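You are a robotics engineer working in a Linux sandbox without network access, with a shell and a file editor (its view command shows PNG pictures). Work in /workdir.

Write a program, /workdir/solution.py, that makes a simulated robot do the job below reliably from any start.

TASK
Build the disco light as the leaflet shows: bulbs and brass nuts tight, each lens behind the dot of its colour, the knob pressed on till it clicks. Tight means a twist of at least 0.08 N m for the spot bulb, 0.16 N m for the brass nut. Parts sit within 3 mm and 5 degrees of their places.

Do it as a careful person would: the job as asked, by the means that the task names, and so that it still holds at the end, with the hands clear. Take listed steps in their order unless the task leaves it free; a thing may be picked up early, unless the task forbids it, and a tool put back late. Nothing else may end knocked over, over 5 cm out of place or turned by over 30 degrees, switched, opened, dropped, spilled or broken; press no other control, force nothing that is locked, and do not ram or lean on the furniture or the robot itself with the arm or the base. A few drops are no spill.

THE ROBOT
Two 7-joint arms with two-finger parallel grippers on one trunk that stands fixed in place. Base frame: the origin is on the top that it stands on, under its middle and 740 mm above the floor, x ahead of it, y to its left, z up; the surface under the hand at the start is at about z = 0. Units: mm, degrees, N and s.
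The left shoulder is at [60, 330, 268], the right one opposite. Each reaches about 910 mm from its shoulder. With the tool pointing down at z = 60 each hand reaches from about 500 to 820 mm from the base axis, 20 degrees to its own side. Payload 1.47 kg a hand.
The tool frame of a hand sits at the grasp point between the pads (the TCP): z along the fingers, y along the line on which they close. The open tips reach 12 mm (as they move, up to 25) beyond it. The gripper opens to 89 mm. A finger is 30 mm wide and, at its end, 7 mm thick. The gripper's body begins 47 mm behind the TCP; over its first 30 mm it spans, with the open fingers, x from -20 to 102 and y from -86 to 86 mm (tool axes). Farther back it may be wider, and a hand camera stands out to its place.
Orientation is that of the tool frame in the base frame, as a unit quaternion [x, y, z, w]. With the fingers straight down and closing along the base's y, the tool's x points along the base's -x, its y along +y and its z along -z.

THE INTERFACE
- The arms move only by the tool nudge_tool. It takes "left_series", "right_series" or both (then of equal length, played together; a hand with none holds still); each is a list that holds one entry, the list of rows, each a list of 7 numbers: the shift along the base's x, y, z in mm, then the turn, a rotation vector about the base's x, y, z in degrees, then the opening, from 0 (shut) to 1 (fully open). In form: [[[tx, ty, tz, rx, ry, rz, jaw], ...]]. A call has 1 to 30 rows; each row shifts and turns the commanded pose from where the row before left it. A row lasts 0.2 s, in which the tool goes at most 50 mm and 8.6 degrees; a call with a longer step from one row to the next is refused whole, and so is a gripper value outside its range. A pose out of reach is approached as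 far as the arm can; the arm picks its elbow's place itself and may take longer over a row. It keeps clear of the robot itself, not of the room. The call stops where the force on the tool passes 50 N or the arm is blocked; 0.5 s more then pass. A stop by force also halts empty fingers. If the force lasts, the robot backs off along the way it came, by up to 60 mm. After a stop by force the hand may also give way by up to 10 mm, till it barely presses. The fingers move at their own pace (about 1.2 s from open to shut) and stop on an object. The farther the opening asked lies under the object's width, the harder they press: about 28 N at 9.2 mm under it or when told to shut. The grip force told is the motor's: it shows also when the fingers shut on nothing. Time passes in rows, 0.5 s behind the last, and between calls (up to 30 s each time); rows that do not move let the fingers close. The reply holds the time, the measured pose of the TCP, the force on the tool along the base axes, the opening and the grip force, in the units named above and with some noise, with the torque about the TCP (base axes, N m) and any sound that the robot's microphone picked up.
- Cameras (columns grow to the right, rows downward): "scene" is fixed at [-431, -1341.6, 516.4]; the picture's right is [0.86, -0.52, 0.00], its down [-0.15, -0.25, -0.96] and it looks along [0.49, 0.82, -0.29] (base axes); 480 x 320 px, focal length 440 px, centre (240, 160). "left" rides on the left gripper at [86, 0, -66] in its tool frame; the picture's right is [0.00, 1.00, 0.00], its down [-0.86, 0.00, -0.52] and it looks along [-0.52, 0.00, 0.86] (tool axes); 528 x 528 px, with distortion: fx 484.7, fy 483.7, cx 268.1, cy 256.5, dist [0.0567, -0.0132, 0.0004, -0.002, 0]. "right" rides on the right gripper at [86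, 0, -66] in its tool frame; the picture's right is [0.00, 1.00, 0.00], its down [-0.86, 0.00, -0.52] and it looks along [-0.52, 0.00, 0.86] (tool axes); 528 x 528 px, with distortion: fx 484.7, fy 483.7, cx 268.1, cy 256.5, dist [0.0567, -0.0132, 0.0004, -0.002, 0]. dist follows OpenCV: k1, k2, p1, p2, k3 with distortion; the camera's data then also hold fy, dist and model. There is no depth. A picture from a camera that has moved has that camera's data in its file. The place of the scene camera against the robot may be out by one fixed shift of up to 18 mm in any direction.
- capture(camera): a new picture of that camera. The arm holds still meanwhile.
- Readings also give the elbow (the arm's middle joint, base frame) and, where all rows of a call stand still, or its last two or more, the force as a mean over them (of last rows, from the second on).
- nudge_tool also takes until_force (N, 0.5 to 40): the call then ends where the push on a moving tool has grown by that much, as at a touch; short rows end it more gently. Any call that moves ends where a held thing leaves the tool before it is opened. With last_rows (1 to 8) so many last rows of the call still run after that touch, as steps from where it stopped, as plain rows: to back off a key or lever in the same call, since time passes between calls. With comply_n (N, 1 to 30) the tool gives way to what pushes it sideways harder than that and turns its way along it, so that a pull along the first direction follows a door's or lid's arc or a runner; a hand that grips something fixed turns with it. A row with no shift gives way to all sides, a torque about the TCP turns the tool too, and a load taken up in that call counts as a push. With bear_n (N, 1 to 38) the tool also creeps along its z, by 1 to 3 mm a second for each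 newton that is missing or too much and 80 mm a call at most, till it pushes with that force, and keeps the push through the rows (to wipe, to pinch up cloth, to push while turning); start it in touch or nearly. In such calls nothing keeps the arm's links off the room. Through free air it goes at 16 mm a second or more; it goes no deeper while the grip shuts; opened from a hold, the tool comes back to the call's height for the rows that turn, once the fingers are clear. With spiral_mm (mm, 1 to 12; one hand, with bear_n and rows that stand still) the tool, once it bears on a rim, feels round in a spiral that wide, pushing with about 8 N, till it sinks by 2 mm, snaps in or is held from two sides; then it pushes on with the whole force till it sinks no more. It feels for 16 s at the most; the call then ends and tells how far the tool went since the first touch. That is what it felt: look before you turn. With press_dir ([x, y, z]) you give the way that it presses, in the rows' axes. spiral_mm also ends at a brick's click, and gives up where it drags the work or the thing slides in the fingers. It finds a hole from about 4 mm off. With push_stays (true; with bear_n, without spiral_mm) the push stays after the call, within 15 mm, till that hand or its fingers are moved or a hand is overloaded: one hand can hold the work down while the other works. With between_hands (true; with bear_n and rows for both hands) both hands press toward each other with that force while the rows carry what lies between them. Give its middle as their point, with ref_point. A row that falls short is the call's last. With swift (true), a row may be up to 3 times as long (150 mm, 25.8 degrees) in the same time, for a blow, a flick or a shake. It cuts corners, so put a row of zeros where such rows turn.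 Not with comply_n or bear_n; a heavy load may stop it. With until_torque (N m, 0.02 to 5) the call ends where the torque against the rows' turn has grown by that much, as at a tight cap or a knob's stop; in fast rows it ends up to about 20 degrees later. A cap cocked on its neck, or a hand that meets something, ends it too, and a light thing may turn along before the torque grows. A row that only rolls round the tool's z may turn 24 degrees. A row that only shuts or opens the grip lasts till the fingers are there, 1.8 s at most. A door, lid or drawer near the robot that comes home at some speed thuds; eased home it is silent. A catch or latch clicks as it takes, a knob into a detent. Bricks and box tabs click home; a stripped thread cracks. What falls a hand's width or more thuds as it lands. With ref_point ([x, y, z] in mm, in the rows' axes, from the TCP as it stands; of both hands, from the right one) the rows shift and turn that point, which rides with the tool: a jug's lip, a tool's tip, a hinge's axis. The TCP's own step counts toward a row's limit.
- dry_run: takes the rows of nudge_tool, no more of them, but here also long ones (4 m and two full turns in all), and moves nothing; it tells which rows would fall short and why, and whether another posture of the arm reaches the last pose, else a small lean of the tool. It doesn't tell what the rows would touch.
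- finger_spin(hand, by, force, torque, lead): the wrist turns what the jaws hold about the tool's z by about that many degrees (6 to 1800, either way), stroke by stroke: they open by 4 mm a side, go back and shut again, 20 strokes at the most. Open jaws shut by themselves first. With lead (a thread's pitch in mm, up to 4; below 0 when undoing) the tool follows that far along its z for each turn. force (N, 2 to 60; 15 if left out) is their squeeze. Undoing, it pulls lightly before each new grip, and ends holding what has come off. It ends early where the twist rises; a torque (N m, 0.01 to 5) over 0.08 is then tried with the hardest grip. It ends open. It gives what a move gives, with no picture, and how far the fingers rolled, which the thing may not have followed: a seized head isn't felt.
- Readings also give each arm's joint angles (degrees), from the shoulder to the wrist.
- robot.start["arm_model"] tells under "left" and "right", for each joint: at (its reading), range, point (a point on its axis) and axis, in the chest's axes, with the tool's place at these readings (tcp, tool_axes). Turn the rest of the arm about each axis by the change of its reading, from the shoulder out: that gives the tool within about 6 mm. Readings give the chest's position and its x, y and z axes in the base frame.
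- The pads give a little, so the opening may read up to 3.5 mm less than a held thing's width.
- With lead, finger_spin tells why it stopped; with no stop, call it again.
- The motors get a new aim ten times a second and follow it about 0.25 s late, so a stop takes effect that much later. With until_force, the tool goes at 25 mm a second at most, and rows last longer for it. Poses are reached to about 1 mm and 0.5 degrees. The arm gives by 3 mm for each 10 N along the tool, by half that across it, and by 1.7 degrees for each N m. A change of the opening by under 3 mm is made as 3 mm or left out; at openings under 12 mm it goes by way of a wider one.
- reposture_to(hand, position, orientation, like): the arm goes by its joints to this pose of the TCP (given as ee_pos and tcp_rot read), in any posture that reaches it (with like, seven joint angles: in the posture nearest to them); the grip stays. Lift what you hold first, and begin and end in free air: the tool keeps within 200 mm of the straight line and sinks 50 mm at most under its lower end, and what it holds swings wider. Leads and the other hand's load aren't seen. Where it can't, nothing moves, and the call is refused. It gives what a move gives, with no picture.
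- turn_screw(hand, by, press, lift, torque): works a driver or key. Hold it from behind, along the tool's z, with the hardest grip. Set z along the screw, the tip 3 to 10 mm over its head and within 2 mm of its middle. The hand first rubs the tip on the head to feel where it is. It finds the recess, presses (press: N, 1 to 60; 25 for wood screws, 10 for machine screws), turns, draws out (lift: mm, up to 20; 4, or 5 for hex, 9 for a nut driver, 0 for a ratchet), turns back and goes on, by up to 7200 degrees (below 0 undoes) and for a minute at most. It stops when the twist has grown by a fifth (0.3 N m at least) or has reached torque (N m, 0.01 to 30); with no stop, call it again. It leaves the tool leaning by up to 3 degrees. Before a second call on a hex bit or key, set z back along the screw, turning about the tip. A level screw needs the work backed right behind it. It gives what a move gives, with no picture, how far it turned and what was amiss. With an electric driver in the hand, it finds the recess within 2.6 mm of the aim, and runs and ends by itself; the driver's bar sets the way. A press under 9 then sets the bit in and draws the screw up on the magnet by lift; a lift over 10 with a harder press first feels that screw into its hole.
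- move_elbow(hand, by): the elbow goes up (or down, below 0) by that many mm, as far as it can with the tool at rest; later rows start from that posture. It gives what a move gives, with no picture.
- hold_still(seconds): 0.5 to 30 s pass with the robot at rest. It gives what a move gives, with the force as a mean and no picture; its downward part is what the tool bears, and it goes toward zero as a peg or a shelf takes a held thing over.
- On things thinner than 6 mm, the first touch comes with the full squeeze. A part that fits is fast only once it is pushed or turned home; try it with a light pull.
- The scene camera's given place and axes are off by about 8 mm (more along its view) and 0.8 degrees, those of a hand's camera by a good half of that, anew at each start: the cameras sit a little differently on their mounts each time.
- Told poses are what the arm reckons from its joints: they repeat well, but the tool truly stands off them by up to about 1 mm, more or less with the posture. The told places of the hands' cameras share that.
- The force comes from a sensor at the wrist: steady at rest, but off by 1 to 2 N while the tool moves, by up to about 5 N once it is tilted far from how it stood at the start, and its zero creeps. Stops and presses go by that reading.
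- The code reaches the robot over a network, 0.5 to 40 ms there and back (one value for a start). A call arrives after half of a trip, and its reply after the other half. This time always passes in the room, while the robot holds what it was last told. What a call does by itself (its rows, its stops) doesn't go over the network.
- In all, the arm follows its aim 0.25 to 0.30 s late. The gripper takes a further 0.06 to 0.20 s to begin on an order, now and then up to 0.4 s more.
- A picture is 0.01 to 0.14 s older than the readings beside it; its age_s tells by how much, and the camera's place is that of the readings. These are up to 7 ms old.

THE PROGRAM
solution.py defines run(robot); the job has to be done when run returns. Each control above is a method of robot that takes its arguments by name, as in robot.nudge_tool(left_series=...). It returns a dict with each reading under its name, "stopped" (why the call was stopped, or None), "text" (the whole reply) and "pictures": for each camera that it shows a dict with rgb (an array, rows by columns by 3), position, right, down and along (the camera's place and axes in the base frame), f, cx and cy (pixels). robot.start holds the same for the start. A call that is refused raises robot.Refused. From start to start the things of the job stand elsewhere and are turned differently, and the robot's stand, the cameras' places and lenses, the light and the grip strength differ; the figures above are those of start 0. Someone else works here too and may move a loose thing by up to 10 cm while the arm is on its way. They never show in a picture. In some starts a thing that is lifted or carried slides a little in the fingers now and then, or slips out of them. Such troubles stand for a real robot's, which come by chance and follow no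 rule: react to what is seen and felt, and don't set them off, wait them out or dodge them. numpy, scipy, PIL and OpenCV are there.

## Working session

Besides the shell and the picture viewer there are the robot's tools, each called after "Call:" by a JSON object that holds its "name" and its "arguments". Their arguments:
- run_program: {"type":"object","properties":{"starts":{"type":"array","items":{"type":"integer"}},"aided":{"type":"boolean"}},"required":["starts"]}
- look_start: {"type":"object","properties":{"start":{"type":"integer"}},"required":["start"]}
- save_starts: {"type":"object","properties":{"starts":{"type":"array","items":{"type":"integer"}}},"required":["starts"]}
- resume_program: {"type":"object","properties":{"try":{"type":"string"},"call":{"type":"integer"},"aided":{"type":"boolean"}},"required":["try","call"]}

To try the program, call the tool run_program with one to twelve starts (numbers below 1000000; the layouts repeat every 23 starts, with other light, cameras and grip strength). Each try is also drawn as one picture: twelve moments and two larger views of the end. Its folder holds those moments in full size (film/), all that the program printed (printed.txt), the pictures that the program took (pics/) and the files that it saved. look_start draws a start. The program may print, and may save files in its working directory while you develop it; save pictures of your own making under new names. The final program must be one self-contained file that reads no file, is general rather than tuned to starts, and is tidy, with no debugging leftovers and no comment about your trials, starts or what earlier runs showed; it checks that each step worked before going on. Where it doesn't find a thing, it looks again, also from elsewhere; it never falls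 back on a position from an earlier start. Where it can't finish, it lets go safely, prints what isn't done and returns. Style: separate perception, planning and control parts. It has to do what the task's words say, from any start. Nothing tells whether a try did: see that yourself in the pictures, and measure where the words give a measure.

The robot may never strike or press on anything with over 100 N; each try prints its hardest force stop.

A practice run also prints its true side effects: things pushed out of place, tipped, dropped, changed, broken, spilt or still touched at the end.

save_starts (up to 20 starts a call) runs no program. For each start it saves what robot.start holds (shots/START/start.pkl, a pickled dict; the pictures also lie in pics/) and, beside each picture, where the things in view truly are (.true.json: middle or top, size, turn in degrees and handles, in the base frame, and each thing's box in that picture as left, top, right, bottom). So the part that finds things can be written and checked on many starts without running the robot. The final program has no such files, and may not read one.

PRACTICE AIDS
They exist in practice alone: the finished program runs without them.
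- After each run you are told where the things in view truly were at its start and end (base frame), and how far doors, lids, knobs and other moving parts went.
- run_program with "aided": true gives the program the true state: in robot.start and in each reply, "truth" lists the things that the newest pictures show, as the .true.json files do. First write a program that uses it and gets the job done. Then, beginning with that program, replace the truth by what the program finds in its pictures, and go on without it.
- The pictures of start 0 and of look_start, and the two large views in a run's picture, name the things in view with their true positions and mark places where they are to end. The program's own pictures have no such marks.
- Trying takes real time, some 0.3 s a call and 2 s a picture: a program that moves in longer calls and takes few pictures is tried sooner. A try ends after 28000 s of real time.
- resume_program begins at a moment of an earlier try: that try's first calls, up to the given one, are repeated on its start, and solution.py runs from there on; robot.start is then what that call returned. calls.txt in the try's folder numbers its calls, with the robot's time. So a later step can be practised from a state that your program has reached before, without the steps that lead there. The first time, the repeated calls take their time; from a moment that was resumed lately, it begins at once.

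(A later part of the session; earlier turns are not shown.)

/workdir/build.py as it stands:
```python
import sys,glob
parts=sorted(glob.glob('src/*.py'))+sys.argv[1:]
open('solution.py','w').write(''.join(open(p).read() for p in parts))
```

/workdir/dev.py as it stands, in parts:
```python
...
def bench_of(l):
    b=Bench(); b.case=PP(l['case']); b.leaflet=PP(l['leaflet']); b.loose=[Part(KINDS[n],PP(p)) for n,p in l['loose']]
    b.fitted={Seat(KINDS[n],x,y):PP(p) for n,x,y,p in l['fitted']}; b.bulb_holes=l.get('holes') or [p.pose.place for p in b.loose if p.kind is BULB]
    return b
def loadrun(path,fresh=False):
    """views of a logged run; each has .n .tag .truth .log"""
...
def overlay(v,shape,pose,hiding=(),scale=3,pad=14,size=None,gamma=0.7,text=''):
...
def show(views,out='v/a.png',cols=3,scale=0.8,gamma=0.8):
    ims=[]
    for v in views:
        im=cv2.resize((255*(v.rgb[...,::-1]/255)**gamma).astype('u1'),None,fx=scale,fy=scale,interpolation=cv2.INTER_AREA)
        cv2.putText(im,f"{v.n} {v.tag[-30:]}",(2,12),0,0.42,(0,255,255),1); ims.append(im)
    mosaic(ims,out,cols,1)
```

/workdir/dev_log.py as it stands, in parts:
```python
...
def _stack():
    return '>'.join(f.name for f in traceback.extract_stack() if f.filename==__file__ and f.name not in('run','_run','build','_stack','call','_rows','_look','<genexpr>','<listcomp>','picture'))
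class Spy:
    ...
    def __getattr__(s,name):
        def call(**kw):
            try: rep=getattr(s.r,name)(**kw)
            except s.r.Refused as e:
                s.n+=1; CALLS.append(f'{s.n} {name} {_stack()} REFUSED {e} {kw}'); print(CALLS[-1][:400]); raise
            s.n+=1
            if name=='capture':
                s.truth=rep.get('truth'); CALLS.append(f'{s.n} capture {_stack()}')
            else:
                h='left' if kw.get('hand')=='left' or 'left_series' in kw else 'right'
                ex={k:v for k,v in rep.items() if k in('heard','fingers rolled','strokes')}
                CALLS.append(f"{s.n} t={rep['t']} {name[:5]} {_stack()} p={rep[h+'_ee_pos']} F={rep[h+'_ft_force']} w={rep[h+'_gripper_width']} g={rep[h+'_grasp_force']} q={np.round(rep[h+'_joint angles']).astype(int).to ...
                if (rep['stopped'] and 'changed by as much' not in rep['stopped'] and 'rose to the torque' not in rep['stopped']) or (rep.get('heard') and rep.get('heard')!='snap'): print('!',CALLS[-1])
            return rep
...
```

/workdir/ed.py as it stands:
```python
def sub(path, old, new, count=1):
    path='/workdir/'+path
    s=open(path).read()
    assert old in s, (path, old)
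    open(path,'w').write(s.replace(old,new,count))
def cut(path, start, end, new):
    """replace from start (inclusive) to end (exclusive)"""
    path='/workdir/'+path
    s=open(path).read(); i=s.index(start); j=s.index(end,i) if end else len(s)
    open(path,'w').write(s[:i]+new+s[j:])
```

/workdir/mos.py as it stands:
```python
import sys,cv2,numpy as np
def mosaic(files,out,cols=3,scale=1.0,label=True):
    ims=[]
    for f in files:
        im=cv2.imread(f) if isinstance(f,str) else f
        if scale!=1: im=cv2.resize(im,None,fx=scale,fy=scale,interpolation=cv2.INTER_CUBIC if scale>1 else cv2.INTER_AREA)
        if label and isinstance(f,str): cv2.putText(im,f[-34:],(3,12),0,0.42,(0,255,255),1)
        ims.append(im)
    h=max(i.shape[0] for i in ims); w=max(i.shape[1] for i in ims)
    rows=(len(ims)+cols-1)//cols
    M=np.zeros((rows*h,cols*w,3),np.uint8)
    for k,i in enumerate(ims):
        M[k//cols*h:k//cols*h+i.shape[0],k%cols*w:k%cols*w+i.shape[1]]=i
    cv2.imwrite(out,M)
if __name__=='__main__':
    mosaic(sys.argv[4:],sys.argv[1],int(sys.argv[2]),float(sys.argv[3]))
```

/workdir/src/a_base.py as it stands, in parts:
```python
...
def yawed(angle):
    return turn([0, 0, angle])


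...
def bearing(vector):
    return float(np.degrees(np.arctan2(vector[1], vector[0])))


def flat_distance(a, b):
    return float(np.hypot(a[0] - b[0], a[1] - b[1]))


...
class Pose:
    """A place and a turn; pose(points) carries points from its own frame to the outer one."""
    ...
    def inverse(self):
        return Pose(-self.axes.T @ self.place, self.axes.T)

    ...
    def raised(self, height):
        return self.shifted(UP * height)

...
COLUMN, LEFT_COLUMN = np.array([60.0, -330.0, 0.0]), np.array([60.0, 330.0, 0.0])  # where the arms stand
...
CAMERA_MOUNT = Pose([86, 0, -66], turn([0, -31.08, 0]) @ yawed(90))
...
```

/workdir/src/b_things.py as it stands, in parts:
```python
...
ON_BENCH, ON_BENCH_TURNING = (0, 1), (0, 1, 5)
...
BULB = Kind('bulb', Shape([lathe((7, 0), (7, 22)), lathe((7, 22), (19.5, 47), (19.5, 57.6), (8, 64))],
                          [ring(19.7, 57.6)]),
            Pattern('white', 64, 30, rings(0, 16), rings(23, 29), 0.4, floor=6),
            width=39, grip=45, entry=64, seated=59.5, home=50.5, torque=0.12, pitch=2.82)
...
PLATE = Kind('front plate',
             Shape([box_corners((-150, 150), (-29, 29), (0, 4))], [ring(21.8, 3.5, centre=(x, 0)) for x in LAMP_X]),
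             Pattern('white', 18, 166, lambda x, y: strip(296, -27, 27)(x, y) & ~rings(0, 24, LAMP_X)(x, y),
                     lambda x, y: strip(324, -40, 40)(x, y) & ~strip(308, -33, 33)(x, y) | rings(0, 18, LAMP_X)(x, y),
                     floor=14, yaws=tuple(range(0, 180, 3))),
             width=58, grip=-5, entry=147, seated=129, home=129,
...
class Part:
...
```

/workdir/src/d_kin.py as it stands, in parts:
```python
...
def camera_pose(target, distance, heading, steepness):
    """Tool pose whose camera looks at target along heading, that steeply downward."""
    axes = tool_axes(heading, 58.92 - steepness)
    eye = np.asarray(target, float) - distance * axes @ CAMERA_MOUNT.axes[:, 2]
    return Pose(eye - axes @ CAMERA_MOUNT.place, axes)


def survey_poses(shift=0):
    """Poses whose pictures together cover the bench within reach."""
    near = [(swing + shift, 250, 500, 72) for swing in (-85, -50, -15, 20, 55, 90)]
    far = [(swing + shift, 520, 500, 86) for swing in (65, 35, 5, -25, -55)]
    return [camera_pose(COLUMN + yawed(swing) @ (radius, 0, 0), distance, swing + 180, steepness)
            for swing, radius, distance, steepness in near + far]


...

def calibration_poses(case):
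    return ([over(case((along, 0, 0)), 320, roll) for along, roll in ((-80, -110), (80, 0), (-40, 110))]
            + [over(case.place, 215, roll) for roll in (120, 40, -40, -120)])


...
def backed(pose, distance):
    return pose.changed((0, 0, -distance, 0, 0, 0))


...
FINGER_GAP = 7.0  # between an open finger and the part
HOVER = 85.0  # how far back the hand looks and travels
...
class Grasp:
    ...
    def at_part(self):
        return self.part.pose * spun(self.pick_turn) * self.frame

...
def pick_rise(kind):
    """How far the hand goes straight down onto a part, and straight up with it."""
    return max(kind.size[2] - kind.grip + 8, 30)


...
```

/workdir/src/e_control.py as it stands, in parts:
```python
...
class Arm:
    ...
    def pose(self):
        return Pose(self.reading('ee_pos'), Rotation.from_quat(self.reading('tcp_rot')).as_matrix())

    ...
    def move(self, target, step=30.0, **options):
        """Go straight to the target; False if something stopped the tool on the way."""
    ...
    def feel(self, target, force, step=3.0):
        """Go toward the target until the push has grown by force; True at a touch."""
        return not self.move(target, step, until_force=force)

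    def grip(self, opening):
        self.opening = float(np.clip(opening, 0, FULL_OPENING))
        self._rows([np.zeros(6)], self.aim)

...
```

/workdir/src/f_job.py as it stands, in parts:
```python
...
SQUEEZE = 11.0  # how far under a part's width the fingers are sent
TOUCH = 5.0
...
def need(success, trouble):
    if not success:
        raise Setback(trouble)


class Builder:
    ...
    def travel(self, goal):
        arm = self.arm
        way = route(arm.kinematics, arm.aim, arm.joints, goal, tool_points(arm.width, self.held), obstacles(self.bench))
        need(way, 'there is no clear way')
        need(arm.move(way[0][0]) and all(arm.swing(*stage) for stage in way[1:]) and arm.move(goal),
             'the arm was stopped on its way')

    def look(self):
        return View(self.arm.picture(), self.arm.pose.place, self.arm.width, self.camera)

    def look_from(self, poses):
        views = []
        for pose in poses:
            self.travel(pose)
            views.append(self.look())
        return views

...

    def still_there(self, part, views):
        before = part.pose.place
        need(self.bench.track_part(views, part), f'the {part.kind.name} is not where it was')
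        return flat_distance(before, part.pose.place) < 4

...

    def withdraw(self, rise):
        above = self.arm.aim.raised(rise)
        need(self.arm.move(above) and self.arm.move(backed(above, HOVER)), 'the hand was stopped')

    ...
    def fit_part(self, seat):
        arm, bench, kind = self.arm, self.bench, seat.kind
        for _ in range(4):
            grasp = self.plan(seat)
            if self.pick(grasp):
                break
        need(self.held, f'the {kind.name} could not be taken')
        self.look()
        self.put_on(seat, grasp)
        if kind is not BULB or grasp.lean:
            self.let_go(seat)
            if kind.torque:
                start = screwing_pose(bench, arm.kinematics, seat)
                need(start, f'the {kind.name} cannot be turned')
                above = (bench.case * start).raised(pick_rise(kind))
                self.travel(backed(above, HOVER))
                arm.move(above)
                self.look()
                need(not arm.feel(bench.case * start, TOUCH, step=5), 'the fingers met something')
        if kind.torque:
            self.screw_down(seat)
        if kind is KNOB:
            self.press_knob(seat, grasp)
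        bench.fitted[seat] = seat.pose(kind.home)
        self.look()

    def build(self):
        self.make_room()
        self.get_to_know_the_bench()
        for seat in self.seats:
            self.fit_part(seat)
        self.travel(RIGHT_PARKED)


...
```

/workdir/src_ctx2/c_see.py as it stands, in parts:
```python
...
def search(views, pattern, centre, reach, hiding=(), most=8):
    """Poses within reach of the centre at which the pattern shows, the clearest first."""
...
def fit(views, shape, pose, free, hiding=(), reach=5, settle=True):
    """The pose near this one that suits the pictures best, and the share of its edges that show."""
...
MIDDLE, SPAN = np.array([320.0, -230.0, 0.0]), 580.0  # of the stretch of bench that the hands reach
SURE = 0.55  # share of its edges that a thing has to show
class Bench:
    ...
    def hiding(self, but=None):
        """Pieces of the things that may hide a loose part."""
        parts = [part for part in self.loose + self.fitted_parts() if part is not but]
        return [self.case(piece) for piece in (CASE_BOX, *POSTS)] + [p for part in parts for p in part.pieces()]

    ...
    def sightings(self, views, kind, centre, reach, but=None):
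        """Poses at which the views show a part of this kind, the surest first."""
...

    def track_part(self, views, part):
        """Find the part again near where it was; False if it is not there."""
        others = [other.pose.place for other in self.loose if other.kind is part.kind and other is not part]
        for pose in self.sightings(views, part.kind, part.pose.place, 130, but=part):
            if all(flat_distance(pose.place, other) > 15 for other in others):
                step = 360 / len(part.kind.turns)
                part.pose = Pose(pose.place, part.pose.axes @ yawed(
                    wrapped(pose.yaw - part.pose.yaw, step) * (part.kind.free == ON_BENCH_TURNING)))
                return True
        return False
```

Call:
{"name": "run_program", "arguments": {"starts": [1,7], "aided": true}}

```text
start 1: the program ran to its end; ended at 126 s after 82 calls; force stops 0; side effects: none; picture: runs/019_start1/film.png
truly, at the start (base frame, mm): disco light case middle [322.0, -253.0, 73.0], turned -82.0 degrees; lamp barrel middle [358.0, -474.0, 38.0], turned -1.0 degrees; red lens middle [287.0, -665.0, 14.0], turned 18.0 degrees; lamp barrel middle [357.0, -548.0, 38.0], turned 0.0 degrees; green lens middle [275.0, -465.0, 14.0], turned 0.0 degrees; lamp barrel middle [409.0, -624.0, 38.0], turned -16.0 degrees; blue lens middle [216.0, -560.0, 14.0], turned 6.0 degrees; front plate middle [406.0, 106.0, 16.0], turned -117.0 degrees; spot bulb middle [118.0, 84.0, 38.0], turned 12.0 degrees; spot bulb middle [130.0, 25.0, 38.0], turned 12.0 degrees; spot bulb middle [143.0, -34.0, 38.0], turned 12.0 degrees; brass nut middle [94.0, -418.0, 8.0], turned 10.0 degrees; brass nut middle [144.0, -559.0, 8.0], turned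 0.0 degrees; speed knob middle [214.0, -487.0, 10.0], turned 4.0 degrees; leaflet middle [543.0, -295.0, 133.0], turned -87.0 degrees; filter packet middle [670.0, 280.0, 15.0], turned -85.0 degrees
truly, at the end (base frame, mm): disco light case middle [322.0, -253.0, 73.0], turned -82.0 degrees; lamp barrel middle [358.0, -474.0, 38.0], turned -1.0 degrees; red lens middle [287.0, -665.0, 14.0], turned 18.0 degrees; lamp barrel middle [357.0, -548.0, 38.0], turned 0.0 degrees; green lens middle [275.0, -465.0, 14.0], turned 0.0 degrees; lamp barrel middle [409.0, -624.0, 38.0], turned -16.0 degrees; blue lens middle [216.0, -560.0, 14.0], turned 6.0 degrees; front plate middle [406.0, 106.0, 16.0], turned -117.0 degrees; spot bulb middle [118.0, 84.0, 38.0], turned 12.0 degrees; spot bulb middle [130.0, 25.0, 38.0], turned 12.0 degrees; spot bulb middle [143.0, -34.0, 38.0], turned 12.0 degrees; brass nut middle [94.0, -418.0, 8.0], turned 10.0 degrees; brass nut middle [144.0, -559.0, 8.0], turned 0.0 degrees; speed knob middle [286.0, -296.0, 62.0], turned 42.0 degrees; bulb block middle [130.0, 25.0, 13.0], turned -78.0 degrees
-- knob x=37.5 call 45 t=54.7 cpu=27
   plan [ 213.61 -487.08] lean 10 cost 17
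! 66 t=103.6 nudge _fit_part>fit_part>put_on>seek_hole p=[284.1, -297.0, 84.9] F=[-0.4, 0.6, 1.2] w=20.8 g=26.1 q=[8, -27, 0, 167, 1, 50, 0]  stopped in row 5 (right hand): it sank and bears again, or is held from two sides; the commanded pose is now the measured one
-- bulb x=75 call 78 t=120.3 cpu=30
   plan [142.89 -33.9 ] lean 0 cost 10
   SETBACK ('the bulb is not where it was',) _fit_part>fit_part>pick>still_there>need>_init call 82
Not done: the bulb is not where it was

start 7: the program ran to its end; ended at 130 s after 78 calls; force stops 0; side effects: none; picture: runs/019_start7/film.png
truly, at the start (base frame, mm): disco light case middle [303.0, -187.0, 73.0], turned -55.0 degrees; lamp barrel middle [520.0, -282.0, 38.0], turned 15.0 degrees; red lens middle [598.0, -427.0, 14.0], turned 15.0 degrees; lamp barrel middle [608.0, -315.0, 38.0], turned 24.0 degrees; green lens middle [450.0, -345.0, 14.0], turned 51.0 degrees; lamp barrel middle [695.0, -385.0, 38.0], turned 40.0 degrees; blue lens middle [423.0, -435.0, 14.0], turned 26.0 degrees; front plate middle [62.0, 84.0, 16.0], turned -47.0 degrees; spot bulb middle [-3.0, -142.0, 38.0], turned 62.0 degrees; spot bulb middle [50.0, -170.0, 38.0], turned 62.0 degrees; spot bulb middle [103.0, -199.0, 38.0], turned 62.0 degrees; brass nut middle [285.0, -431.0, 8.0], turned 32.0 degrees; brass nut middle [521.0, -492.0, 8.0], turned 48.0 degrees; speed knob middle [377.0, -389.0, 10.0], turned 9.0 degrees; leaflet middle [506.0, -23.0, 133.0], turned -48.0 degrees
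truly, at the end (base frame, mm): disco light case middle [303.0, -187.0, 73.0], turned -55.0 degrees; lamp barrel middle [520.0, -282.0, 38.0], turned 15.0 degrees; red lens middle [598.0, -427.0, 14.0], turned 15.0 degrees; lamp barrel middle [608.0, -315.0, 38.0], turned 24.0 degrees; green lens middle [450.0, -345.0, 14.0], turned 51.0 degrees; lamp barrel middle [695.0, -385.0, 38.0], turned 40.0 degrees; blue lens middle [423.0, -435.0, 14.0], turned 26.0 degrees; front plate middle [62.0, 84.0, 16.0], turned -47.0 degrees; spot bulb middle [-3.0, -142.0, 38.0], turned 62.0 degrees; spot bulb middle [50.0, -170.0, 38.0], turned 62.0 degrees; spot bulb middle [103.0, -199.0, 38.0], turned 62.0 degrees; brass nut middle [285.0, -431.0, 8.0], turned 32.0 degrees; brass nut middle [521.0, -492.0, 8.0], turned 48.0 degrees; speed knob middle [290.0, -242.0, 62.0], turned 44.0 degrees; bulb block middle [50.0, -170.0, 13.0], turned -28.0 degrees; plate rest middle [62.0, 84.0, 7.0], turned -47.0 degrees
-- knob x=37.5 call 44 t=56.2 cpu=25
   plan [ 376.65 -388.4 ] lean 0 cost 12
-- bulb x=75 call 73 t=108.9 cpu=28
   plan [  -2.73 -141.86] lean 10 cost 24
   SETBACK ('the bulb is not where it was',) _fit_part>fit_part>pick>still_there>need>_init call 78
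Not done: the bulb is not where it was
```

```bash
cd /workdir && cat > t.py <<'EOF'
exec(open('dev.py').read())
ims=[]
for r in ('019_start1','019_start7'):
    V,cam=loadrun(r); v=V[-1]; b=bench_of(v.log)
    for p in b.loose:
        if p.kind is BULB:
            print(p.pose.place,[(round(s,2),q.place) for s,q in search([v],BULB.pattern,p.pose.place,130)])
            q,s=fit([v],BULB.shape,p.pose,ON_BENCH,b.hiding(p)); print('  ',q.place,s); ims.append(overlay(v,BULB.shape,q,size=400))
    ims.append(v.rgb[...,::-1].astype('u1'))
mosaic(ims,'v/a.png',4,0.8)
EOF
python3 t.py
```

```text
[117.62  83.57   6.  ] [(0.84, array([127.62,  27.57,   6.  ]))]
   [117.62  83.57   6.  ] 0.0
[130.22  24.82   6.  ] [(0.83, array([128.22,  26.82,   6.  ]))]
   [130.39  25.16   6.  ] 0.9213973799126638
[142.89 -33.9    6.  ] [(0.83, array([126.89,  26.1 ,   6.  ]))]
   [143.08 -33.59   6.  ] 0.9010416666666666
[ 102.88 -198.31    6.  ] [(0.99, array([ 106.88, -200.31,    6.  ])), (0.58, array([  52.88, -172.31,    6.  ]))]
   [ 103.93 -199.13    6.  ] 0.9572649572649573
[  50.01 -170.09    6.  ] [(0.99, array([ 106.01, -200.09,    6.  ])), (0.58, array([  54.01, -172.09,    6.  ]))]
   [  50.65 -170.67    6.  ] 0.84251968503937
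[  -2.73 -141.86    6.  ] [(0.99, array([ 105.27, -201.86,    6.  ])), (0.58, array([  53.27, -171.86,    6.  ]))]
   [  -2.39 -142.34    6.  ] 0.8081395348837209
```

View /workdir/v/a.png

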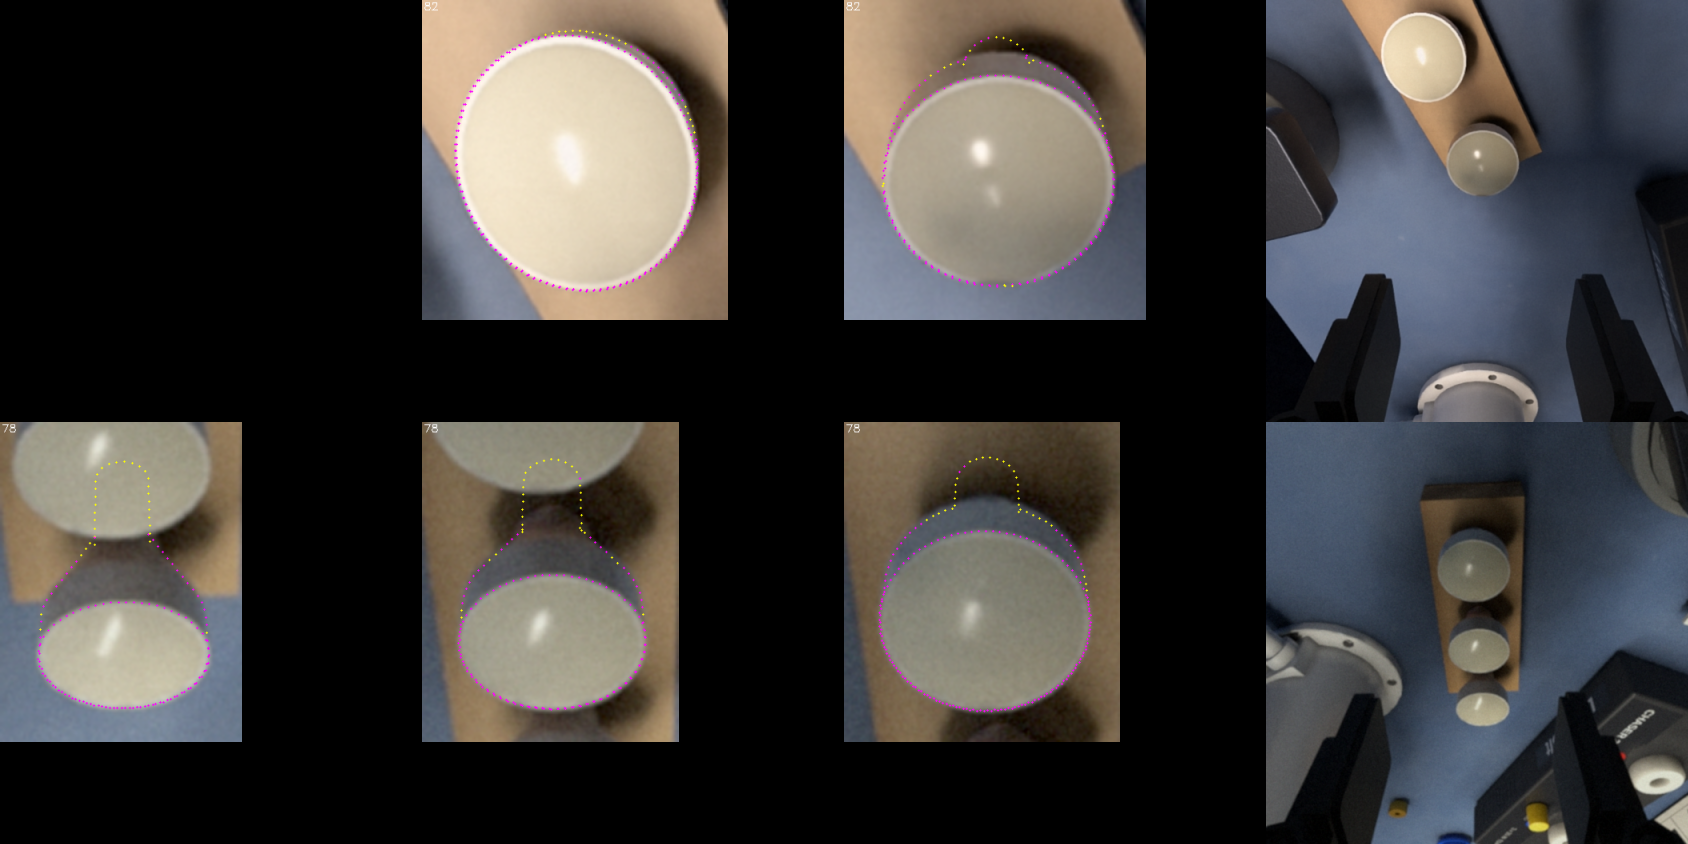

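```bash
cd /workdir && python3 - <<'EOF'
from ed import *
cut('src/c_see.py','    def track_part(',None,'''    def track_part(self, views, part):
        """Lay the part's edges on the pictures again; False if it is not where it was."""
        pose, support = fit(views, part.kind.shape, part.pose, part.kind.free, self.hiding(but=part), reach=8)
        if support > SURE:
            part.pose = pose
        return support > SURE

    def find_again(self, views, part, reach):
        """Look for a part that has gone from its place; False if it is not within reach of it."""
        others = [other.pose.place for other in self.loose if other.kind is part.kind and other is not part]
        for pose in self.sightings(views, part.kind, part.pose.place, reach, but=part):
            if all(flat_distance(pose.place, other) > 15 for other in others):
                part.pose = pose
                return True
        return False
''')
cut('src/f_job.py','    def still_there(','    def withdraw','''    def look_for(self, part):
        """Find a part that is not where it was: from above, then from all round."""
        bench, spot = self.bench, part.pose.place
        views = self.look_from(look_round(spot))
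        if not bench.find_again(views, part, 160):
            need(bench.find_again(self.look_from(survey_poses(7)), part, 2 * SPAN), f'the {part.kind.name} is gone')

    def pick(self, grasp):
        """Take the part; False if it had been moved or the fingers missed it."""
        arm, bench, part, kind = self.arm, self.bench, grasp.part, grasp.part.kind
        rise = pick_rise(kind)
        arm.grip(kind.width + 2 * FINGER_GAP)
        self.travel(backed(grasp.at_part().raised(rise), HOVER))
        if not bench.track_part([self.look()], part):
            return False
        need(arm.move(grasp.at_part().raised(rise)), 'the hand was stopped')
        taken = bench.track_part([self.look()], part) and not arm.feel(grasp.at_part(), TOUCH, step=5)
        if taken:
            arm.grip(kind.width - SQUEEZE)
            taken = abs(arm.width - kind.width) < 3
        if taken:
            place = (arm.pose.inverse() * part.pose).place * (1, 0, 1)
            self.held = Part(kind, Pose(place, grasp.frame.axes.T))
            bench.loose.remove(part)
            self.look()
        else:
            arm.grip(kind.width + 2 * FINGER_GAP)
        self.withdraw(rise)
        return taken

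''')
sub('src/f_job.py',"""            if self.pick(grasp):
                break
""","""            if self.pick(grasp):
                break
            self.look_for(grasp.part)
""")
sub('src/d_kin.py','def calibration_poses(','''def look_round(spot):
    """Poses whose pictures show the bench round the spot."""
    swing, radius = bearing(spot - COLUMN), np.clip(flat_distance(spot, COLUMN), 250, 520)
    steepness = np.interp(radius, (250, 520), (72, 86))
    return [camera_pose(COLUMN + yawed(each) @ (radius, 0, 0), 500, each + 180, steepness)
            for each in np.clip((swing - 10, swing + 10), -95, np.interp(radius, (250, 520), (90, 65)))]


def calibration_poses(''')
sub('dev_log.py',"and 'rose to the torque' not in rep['stopped'])","and 'rose to the torque' not in rep['stopped'] and 'it sank and bears' not in rep['stopped'])")
sub('dev_log.py',"if f.filename==__file__ and f.name not in(","if f.filename==__file__ and f.name not in('_fit_part','fit_part','_init','need',")
EOF
python3 build.py dev_log.py
```

```text
(no output)
```

Call:
{"name": "run_program", "arguments": {"starts": [1,7], "aided": true}}

```text
start 1: the program ran to its end; ended at 962 s after 383 calls; force stops 0; side effects: none; picture: runs/020_start1/film.png
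truly, at the start (base frame, mm): disco light case middle [322.0, -253.0, 73.0], turned -82.0 degrees; lamp barrel middle [358.0, -474.0, 38.0], turned -1.0 degrees; red lens middle [287.0, -665.0, 14.0], turned 18.0 degrees; lamp barrel middle [357.0, -548.0, 38.0], turned 0.0 degrees; green lens middle [275.0, -465.0, 14.0], turned 0.0 degrees; lamp barrel middle [409.0, -624.0, 38.0], turned -16.0 degrees; blue lens middle [216.0, -560.0, 14.0], turned 6.0 degrees; front plate middle [406.0, 106.0, 16.0], turned -117.0 degrees; spot bulb middle [118.0, 84.0, 38.0], turned 12.0 degrees; spot bulb middle [130.0, 25.0, 38.0], turned 12.0 degrees; spot bulb middle [143.0, -34.0, 38.0], turned 12.0 degrees; brass nut middle [94.0, -418.0, 8.0], turned 10.0 degrees; brass nut middle [144.0, -559.0, 8.0], turned 0.0 degrees; speed knob middle [214.0, -487.0, 10.0], turned 4.0 degrees; leaflet middle [543.0, -295.0, 133.0], turned -87.0 degrees; filter packet middle [670.0, 280.0, 15.0], turned -85.0 degrees
truly, at the end (base frame, mm): disco light case middle [322.0, -253.0, 73.0], turned -82.0 degrees; lamp barrel middle [332.0, -176.0, 88.0], turned 82.0 degrees; red lens middle [332.0, -176.0, 132.0], turned 131.0 degrees; lamp barrel middle [342.0, -250.0, 88.0], turned 113.0 degrees; green lens middle [342.0, -251.0, 132.0], turned 53.0 degrees; lamp barrel middle [352.0, -325.0, 88.0], turned 8.0 degrees; blue lens middle [352.0, -325.0, 132.0], turned 74.0 degrees; front plate middle [342.0, -250.0, 131.0], turned -82.0 degrees; brass nut middle [360.0, -384.0, 141.0], turned -15.0 degrees; brass nut middle [324.0, -117.0, 141.0], turned 32.0 degrees; speed knob middle [286.0, -296.0, 62.0], turned 43.0 degrees
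-- knob x=37.5 call 44 t=60.0 cpu=27
   plan [ 213.47 -487.06] lean 10 cost 17
-- bulb x=75 call 75 t=114.8 cpu=31
   plan [142.79 -33.97] lean 0 cost 10
-- bulb x=0 call 98 t=210.8 cpu=32
   plan [117.55  83.48] lean 0 cost 0
-- bulb x=-75 call 123 t=309.8 cpu=33
   plan [130.2   24.77] lean 0 cost 10
-- barrel x=75 call 146 t=406.7 cpu=35
   plan [ 409.22 -624.56] lean 0 cost 1
-- barrel x=0 call 170 t=433.4 cpu=36
   plan [ 356.93 -548.24] lean 0 cost 1
-- barrel x=-75 call 195 t=461.0 cpu=37
   plan [ 357.83 -473.88] lean 0 cost 0
-- blue lens x=75 call 222 t=490.4 cpu=38
   plan [ 215.26 -560.45] lean 0 cost 5
-- green lens x=0 call 246 t=513.2 cpu=40
   plan [ 274.8  -465.61] lean 0 cost 5
-- red lens x=-75 call 269 t=533.4 cpu=42
   plan [ 287.23 -665.03] lean 0 cost 5
-- front plate x=0 call 293 t=557.0 cpu=43
   plan [405.44 105.34] lean 0 cost 6
-- nut x=-135 call 315 t=578.3 cpu=44
   plan [ 144.33 -559.59] lean 0 cost 9
-- nut x=135 call 349 t=761.4 cpu=48
   plan [  93.66 -418.79] lean 35 cost 25

start 7: the program ran to its end; ended at 1159 s after 453 calls; force stops 0; side effects: none; picture: runs/020_start7/film.png
truly, at the start (base frame, mm): disco light case middle [303.0, -187.0, 73.0], turned -55.0 degrees; lamp barrel middle [520.0, -282.0, 38.0], turned 15.0 degrees; red lens middle [598.0, -427.0, 14.0], turned 15.0 degrees; lamp barrel middle [608.0, -315.0, 38.0], turned 24.0 degrees; green lens middle [450.0, -345.0, 14.0], turned 51.0 degrees; lamp barrel middle [695.0, -385.0, 38.0], turned 40.0 degrees; blue lens middle [423.0, -435.0, 14.0], turned 26.0 degrees; front plate middle [62.0, 84.0, 16.0], turned -47.0 degrees; spot bulb middle [-3.0, -142.0, 38.0], turned 62.0 degrees; spot bulb middle [50.0, -170.0, 38.0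], turned 62.0 degrees; spot bulb middle [103.0, -199.0, 38.0], turned 62.0 degrees; brass nut middle [285.0, -431.0, 8.0], turned 32.0 degrees; brass nut middle [521.0, -492.0, 8.0], turned 48.0 degrees; speed knob middle [377.0, -389.0, 10.0], turned 9.0 degrees; leaflet middle [506.0, -23.0, 133.0], turned -48.0 degrees
truly, at the end (base frame, mm): disco light case middle [303.0, -186.0, 73.0], turned -55.0 degrees; lamp barrel middle [277.0, -113.0, 88.0], turned 94.0 degrees; red lens middle [277.0, -113.0, 132.0], turned 65.0 degrees; lamp barrel middle [363.0, -236.0, 88.0], turned 14.0 degrees; green lens middle [320.0, -175.0, 132.0], turned 86.0 degrees; lamp barrel middle [319.0, -174.0, 88.0], turned 30.0 degrees; blue lens middle [363.0, -236.0, 132.0], turned 61.0 degrees; front plate middle [320.0, -175.0, 131.0], turned 125.0 degrees; brass nut middle [397.0, -285.0, 141.0], turned -43.0 degrees; brass nut middle [242.0, -65.0, 141.0], turned 48.0 degrees; speed knob middle [290.0, -241.0, 62.0], turned 45.0 degrees; filter packet middle [205.0, 460.0, 15.0], turned -40.0 degrees
-- knob x=37.5 call 45 t=56.5 cpu=28
   plan [ 376.72 -388.52] lean 0 cost 12
-- bulb x=75 call 75 t=117.3 cpu=32
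   plan [  -2.37 -141.74] lean 10 cost 24
   plan [  -2.2  -141.98] lean 10 cost 24
   plan [  -2.41 -142.02] lean 10 cost 24
   plan [  -2.43 -141.83] lean 10 cost 24
-- bulb x=0 call 156 t=358.4 cpu=112
   plan [  50.21 -170.03] lean 20 cost 28
-- bulb x=-75 call 189 t=475.8 cpu=120
   plan [ 102.98 -198.29] lean 20 cost 28
-- barrel x=75 call 219 t=581.5 cpu=123
   plan [ 608.21 -314.92] lean 0 cost 0
-- barrel x=0 call 243 t=610.5 cpu=124
   plan [ 694.78 -384.83] lean 0 cost 1
-- barrel x=-75 call 266 t=637.5 cpu=125
   plan [ 520.04 -281.96] lean 0 cost 1
-- blue lens x=75 call 289 t=663.0 cpu=126
   plan [ 422.57 -434.69] lean 0 cost 5
-- green lens x=0 call 313 t=684.7 cpu=128
   plan [ 450.44 -344.52] lean 0 cost 5
-- red lens x=-75 call 337 t=705.5 cpu=130
   plan [ 598.37 -427.08] lean 0 cost 5
-- front plate x=0 call 360 t=726.7 cpu=131
   plan [62.56 83.88] lean 0 cost 21
-- nut x=-135 call 386 t=776.7 cpu=152
   plan [ 521.28 -491.92] lean 0 cost 10
-- nut x=135 call 418 t=961.8 cpu=155
   plan [ 285.14 -430.44] lean 0 cost 9
```

```bash
cd /workdir
sed -n '75,125p' runs/020_start7/spy.txt | cut -c1-190 | grep -v 'swing'; grep -h 'finge\|seek' runs/020_start*/spy.txt | cut -c1-220
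```

```text
75 capture look
76 t=132.1 nudge pick>grip p=[291.3, -241.1, 199.7] F=[0.1, -0.3, 0.0] w=52.9 g=0.1 q=[20, -46, 1, 159, 1, 67, 0]  
80 capture pick>look
81 t=141.0 nudge pick>move p=[-0.7, -143.2, 107.5] F=[0.1, -0.2, 0.3] w=52.9 g=0.0 q=[112, -42, 3, 172, -5, 59, -34]  
82 capture pick>look
83 t=141.8 nudge pick>grip p=[-0.8, -143.2, 107.6] F=[0.1, -0.1, 0.3] w=52.9 g=0.0 q=[112, -43, 3, 172, -5, 59, -34]  
84 t=142.8 nudge pick>withdraw>move p=[-0.7, -143.2, 138.0] F=[0.1, 0.0, 0.1] w=52.9 g=0.1 q=[113, -47, 2, 169, -5, 66, -34]  
85 t=143.9 nudge pick>withdraw>move p=[-12.8, -135.9, 220.7] F=[0.0, 0.0, 0.1] w=52.9 g=0.0 q=[113, -48, 3, 156, -3, 81, -35]  
88 t=152.2 nudge look_for>look_from>travel>move p=[60.8, 6.0, 392.3] F=[0.4, 0.0, 0.3] w=52.9 g=0.1 q=[86, -37, 3, 126, 2, 78, -2]  
89 capture look_for>look_from>look
91 capture look_for>look_from>look
92 t=167.3 nudge pick>grip p=[60.7, 5.9, 392.3] F=[0.3, 0.0, 0.2] w=52.9 g=0.1 q=[87, -37, 2, 126, 2, 78, -1]  
93 t=172.8 nudge pick>travel>move p=[60.7, -39.6, 586.2] F=[0.2, 0.3, 0.2] w=52.9 g=0.1 q=[86, -26, 2, 82, 2, 111, -2]  
96 capture pick>look
97 t=178.0 nudge pick>move p=[-0.9, -143.7, 107.7] F=[0.0, -0.3, 0.3] w=52.9 g=0.1 q=[112, -42, 3, 172, -5, 59, -34]  
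98 capture pick>look
99 t=178.8 nudge pick>grip p=[-0.9, -143.6, 107.9] F=[-0.3, -0.2, 0.6] w=52.9 g=0.1 q=[112, -42, 3, 172, -5, 59, -34]  
100 t=179.8 nudge pick>withdraw>move p=[-0.7, -142.9, 137.5] F=[-0.1, -0.2, -0.1] w=52.9 g=0.0 q=[113, -47, 2, 169, -5, 66, -34]  
101 t=180.9 nudge pick>withdraw>move p=[-13.4, -135.6, 221.4] F=[-0.4, -0.1, 0.2] w=52.9 g=0.1 q=[113, -48, 3, 155, -3, 81, -34]  
104 t=188.9 nudge look_for>look_from>travel>move p=[60.5, 5.8, 391.8] F=[-0.1, 0.4, 0.7] w=52.9 g=0.0 q=[86, -37, 3, 126, 2, 78, -2]  
105 capture look_for>look_from>look
107 capture look_for>look_from>look
108 t=203.8 nudge pick>grip p=[60.1, 6.3, 391.9] F=[0.2, 0.0, 0.2] w=52.9 g=0.1 q=[87, -37, 2, 126, 2, 78, -2]  
109 t=209.6 nudge pick>travel>move p=[60.2, -38.7, 586.6] F=[0.1, -0.4, 0.0] w=52.9 g=0.0 q=[86, -26, 2, 82, 2, 111, -2]  
112 capture pick>look
113 t=214.8 nudge pick>move p=[-0.1, -143.1, 107.7] F=[0.1, 0.3, -0.2] w=52.9 g=0.0 q=[111, -42, 3, 172, -5, 59, -34]  
114 capture pick>look
115 t=215.6 nudge pick>grip p=[-0.0, -143.3, 107.5] F=[-0.1, -0.2, 0.3] w=52.9 g=0.1 q=[111, -42, 3, 172, -5, 59, -34]  
116 t=216.3 nudge pick>withdraw>move p=[0.0, -143.0, 137.4] F=[0.1, -0.4, 0.0] w=52.9 g=0.2 q=[112, -47, 2, 169, -5, 66, -34]  
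117 t=217.7 nudge pick>withdraw>move p=[-13.3, -136.2, 222.1] F=[0.1, -0.3, 0.1] w=52.9 g=0.1 q=[114, -48, 3, 155, -4, 81, -34]  
120 t=226.0 nudge look_for>look_from>travel>move p=[59.9, 5.7, 391.9] F=[0.3, -0.2, 0.2] w=52.9 g=0.1 q=[87, -37, 2, 126, 2, 78, -2]  
121 capture look_for>look_from>look
123 capture look_for>look_from>look
124 t=240.1 nudge pick>grip p=[60.2, 5.8, 391.9] F=[0.3, -0.2, 0.2] w=52.9 g=0.1 q=[87, -37, 2, 126, 2, 78, -2]  
125 t=245.5 nudge pick>travel>move p=[60.1, -39.3, 586.4] F=[-0.1, 0.1, 0.1] w=52.9 g=0.1 q=[85, -26, 2, 82, 2, 111, -2]  
65 t=105.5 nudge put_on>seek_hole p=[284.2, -296.3, 83.3] F=[0.3, 0.4, 1.2] w=20.8 g=26.9 q=[8, -27, 1, 167, 0, 49, 0] {'heard': 'snap'} stopped in row 5 (right hand): it sank and bears again, or is held from two sides; 
95 t=208.7 finge screw_down>spin p=[352.7, -324.6, 120.8] F=[-0.4, 0.4, 0.3] w=57.5 g=0.0 q=[-11, -26, 13, 160, 7, 46, 23] {'fingers rolled': 1071.0, 'strokes': 8} the twist at the wrist rose to the torque asked for
120 t=307.5 finge screw_down>spin p=[341.8, -249.9, 119.6] F=[-0.5, 0.1, 0.4] w=57.5 g=0.0 q=[0, -26, 17, 160, 10, 46, 48] {'fingers rolled': 1058.0, 'strokes': 8} the twist at the wrist rose to the torque asked for
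143 t=404.8 finge screw_down>spin p=[331.1, -175.9, 121.2] F=[-0.2, 0.5, 0.4] w=57.1 g=0.1 q=[7, -23, 24, 157, 13, 45, 25] {'fingers rolled': 1061.0, 'strokes': 8} the twist at the wrist rose to the torque asked for
344 t=674.5 finge screw_down>spin p=[323.3, -116.9, 164.0] F=[-0.4, 0.8, 0.0] w=35.7 g=0.1 q=[-17, -35, 53, 147, 32, 59, 175] {'fingers rolled': 1190.0, 'strokes': 7} 
345 t=734.5 finge screw_down>spin p=[323.1, -116.9, 161.9] F=[-0.2, 0.6, -0.3] w=35.7 g=0.0 q=[-18, -36, 54, 148, 34, 59, 175] {'fingers rolled': 900.0, 'strokes': 6} 
346 t=759.2 finge screw_down>spin p=[323.4, -116.8, 161.1] F=[-0.4, 0.8, -0.2] w=35.7 g=0.1 q=[-5, -28, 42, 148, 23, 55, 125] {'fingers rolled': 132.0, 'strokes': 3} the twist at the wrist rose to the torque asked for
377 t=858.3 finge screw_down>spin p=[360.2, -384.3, 164.7] F=[-0.4, 0.8, -0.2] w=35.7 g=0.0 q=[-71, -52, 55, 152, 44, 70, 175] {'fingers rolled': 1190.0, 'strokes': 7} 
378 t=918.7 finge screw_down>spin p=[360.7, -384.7, 161.1] F=[-0.3, 0.8, -0.3] w=35.7 g=0.0 q=[-71, -52, 56, 152, 45, 69, 175] {'fingers rolled': 900.0, 'strokes': 6} 
379 t=957.6 finge screw_down>spin p=[360.4, -383.5, 160.5] F=[-0.3, 0.3, -0.4] w=35.7 g=0.1 q=[-36, -32, 25, 155, 16, 54, 72] {'fingers rolled': 290.0, 'strokes': 4} the twist at the wrist rose to the torque asked for
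64 t=104.1 nudge put_on>seek_hole p=[289.9, -242.0, 82.5] F=[-0.1, 0.0, 1.4] w=21.2 g=27.7 q=[21, -31, 0, 172, 0, 39, 0]  stopped in row 5 (right hand): it sank and bears again, or is held from two sides; the commanded p
153 t=356.3 finge screw_down>spin p=[362.4, -236.8, 121.9] F=[-0.4, -0.2, 0.0] w=57.1 g=0.0 q=[1, -22, 17, 157, 10, 44, 7] {'fingers rolled': 1056.0, 'strokes': 8} the twist at the wrist rose to the torque asked for
186 t=473.7 finge screw_down>spin p=[318.7, -174.9, 120.6] F=[-0.3, -0.1, -0.1] w=57.6 g=0.0 q=[13, -26, 19, 160, 11, 44, 34] {'fingers rolled': 1077.0, 'strokes': 8} the twist at the wrist rose to the torque asked for
216 t=579.3 finge screw_down>spin p=[276.6, -113.7, 121.6] F=[0.1, -0.5, -0.1] w=57.1 g=0.0 q=[25, -25, 22, 159, 13, 45, 21] {'fingers rolled': 1078.0, 'strokes': 8} the twist at the wrist rose to the torque asked for
413 t=873.1 finge screw_down>spin p=[241.8, -64.7, 166.3] F=[-0.1, 0.0, -0.6] w=36.0 g=0.0 q=[-1, -40, 52, 149, 36, 64, 171] {'fingers rolled': 1200.0, 'strokes': 7} 
414 t=935.0 finge screw_down>spin p=[241.8, -64.7, 163.9] F=[-0.3, -0.1, -0.5] w=36.7 g=0.1 q=[-1, -41, 52, 150, 37, 63, 171] {'fingers rolled': 900.0, 'strokes': 6} 
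415 t=959.6 finge screw_down>spin p=[241.5, -64.8, 163.5] F=[-0.3, 0.2, -0.1] w=36.4 g=0.1 q=[11, -34, 42, 151, 28, 58, 119] {'fingers rolled': 132.0, 'strokes': 3} the twist at the wrist rose to the torque asked for
437 t=988.8 nudge put_on>seek_hole p=[396.7, -285.3, 167.3] F=[-0.4, 0.1, 0.3] w=24.0 g=28.1 q=[7, -22, 1, 149, 1, 52, 32]  stopped in row 5 (right hand): it sank and bears again, or is held from two sides; the commanded
446 t=1064.1 finge screw_down>spin p=[396.9, -285.2, 165.7] F=[0.1, 0.3, -0.2] w=36.0 g=0.1 q=[-52, -36, 55, 146, 34, 62, 175] {'fingers rolled': 1190.0, 'strokes': 7} 
447 t=1126.5 finge screw_down>spin p=[397.3, -285.4, 163.4] F=[-0.3, 0.1, -0.6] w=36.0 g=0.0 q=[-52, -36, 55, 147, 35, 61, 175] {'fingers rolled': 900.0, 'strokes': 6} 
448 t=1152.7 finge screw_down>spin p=[396.9, -285.6, 163.0] F=[-0.1, 0.4, -0.5] w=36.4 g=0.1 q=[-32, -26, 37, 148, 20, 54, 113] {'fingers rolled': 132.0, 'strokes': 3} the twist at the wrist rose to the torque asked for
```

View /workdir/runs/020_start7/film.png

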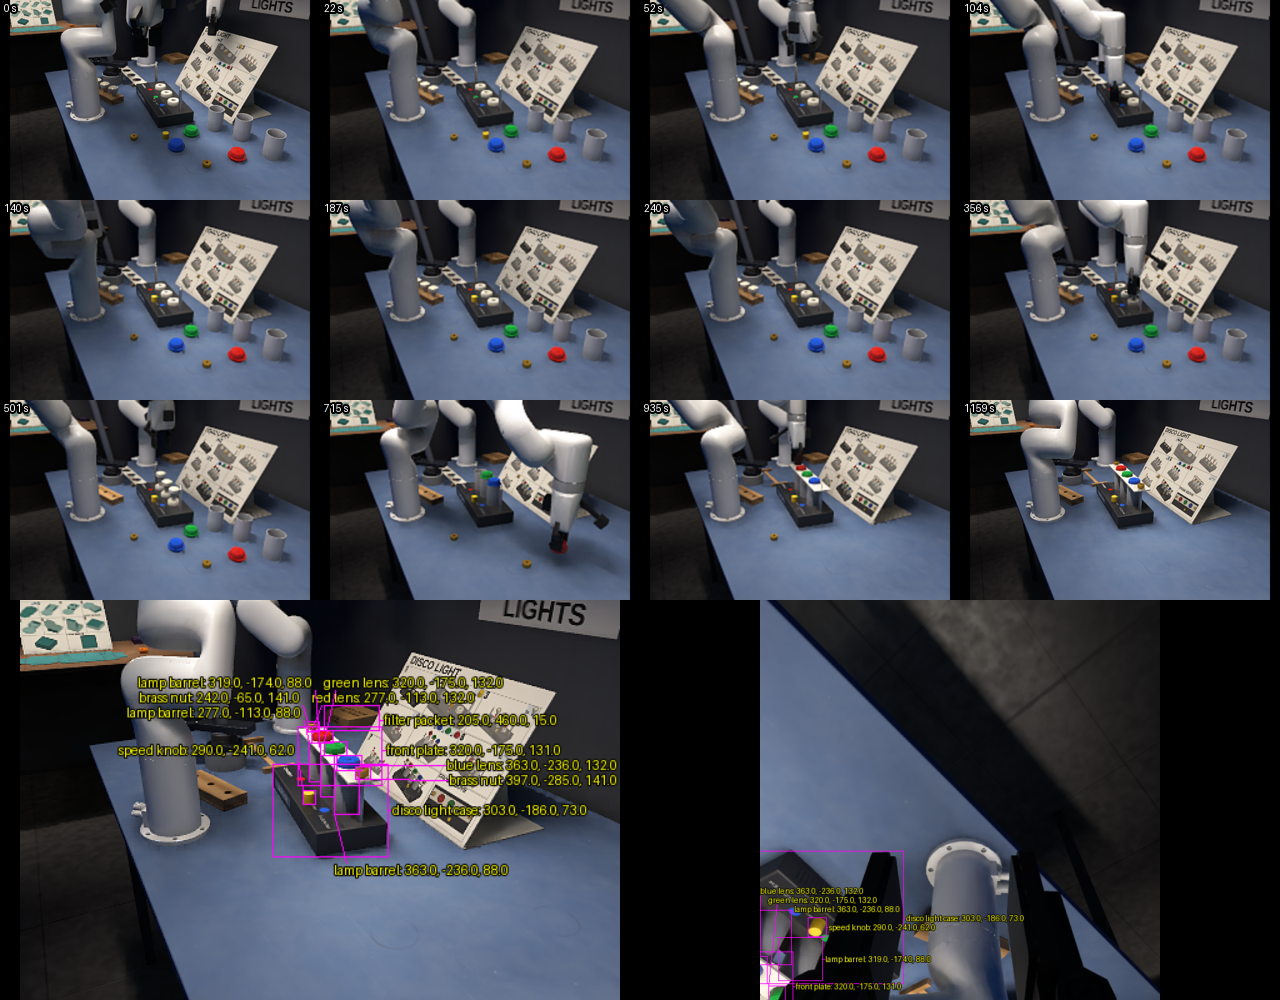

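```bash
cd /workdir && cat > t.py <<'EOF'
exec(open('dev.py').read())
for r in sys.argv[1:]:
    V,cam=loadrun(r); ims=[]; print(r,(CAMERA_MOUNT.inverse()*cam.mount).place)
    for v in V:
        if v.tag=='pick>look' and not v.held:
            b=bench_of(v.log); p=min(b.loose,key=lambda p:flat_distance(p.pose.place,v.tool((0,0,(v.tool.place[2]-p.pose.place[2]-p.kind.grip)/-v.tool.axes[2,2])))-40*(p.kind is PLATE))
            q,s=fit([v],p.kind.shape,p.pose,p.kind.free,b.hiding(p),reach=8)
            print(v.n,p.kind.name,(q.place-p.pose.place)[:2],round(s,2),end=' | ')
            if v.tool.place[2]<120: ims.append(overlay(v,p.kind.shape,q,b.hiding(p),size=260,text=f'{v.n} {s:.2f}')); print()
    mosaic(ims[:18],f'v/{r}.png',6,1)
EOF
python3 t.py 020_start7 020_start1
```

```text
020_start7 [ 3.69 -2.23 -4.15]Traceback (most recent call last):
  File "/workdir/t.py", line 10, in <module>
    mosaic(ims[:18],f'v/{r}.png',6,1)
    ~~~~~~^^^^^^^^^^^^^^^^^^^^^^^^^^^
  File "/workdir/mos.py", line 9, in mosaic
    h=max(i.shape[0] for i in ims); w=max(i.shape[1] for i in ims)
ValueError: max() iterable argument is empty
```

View /workdir/v/020_start7.png

```text
The path /workdir/v/020_start7.png does not exist. Please provide a valid path.
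```

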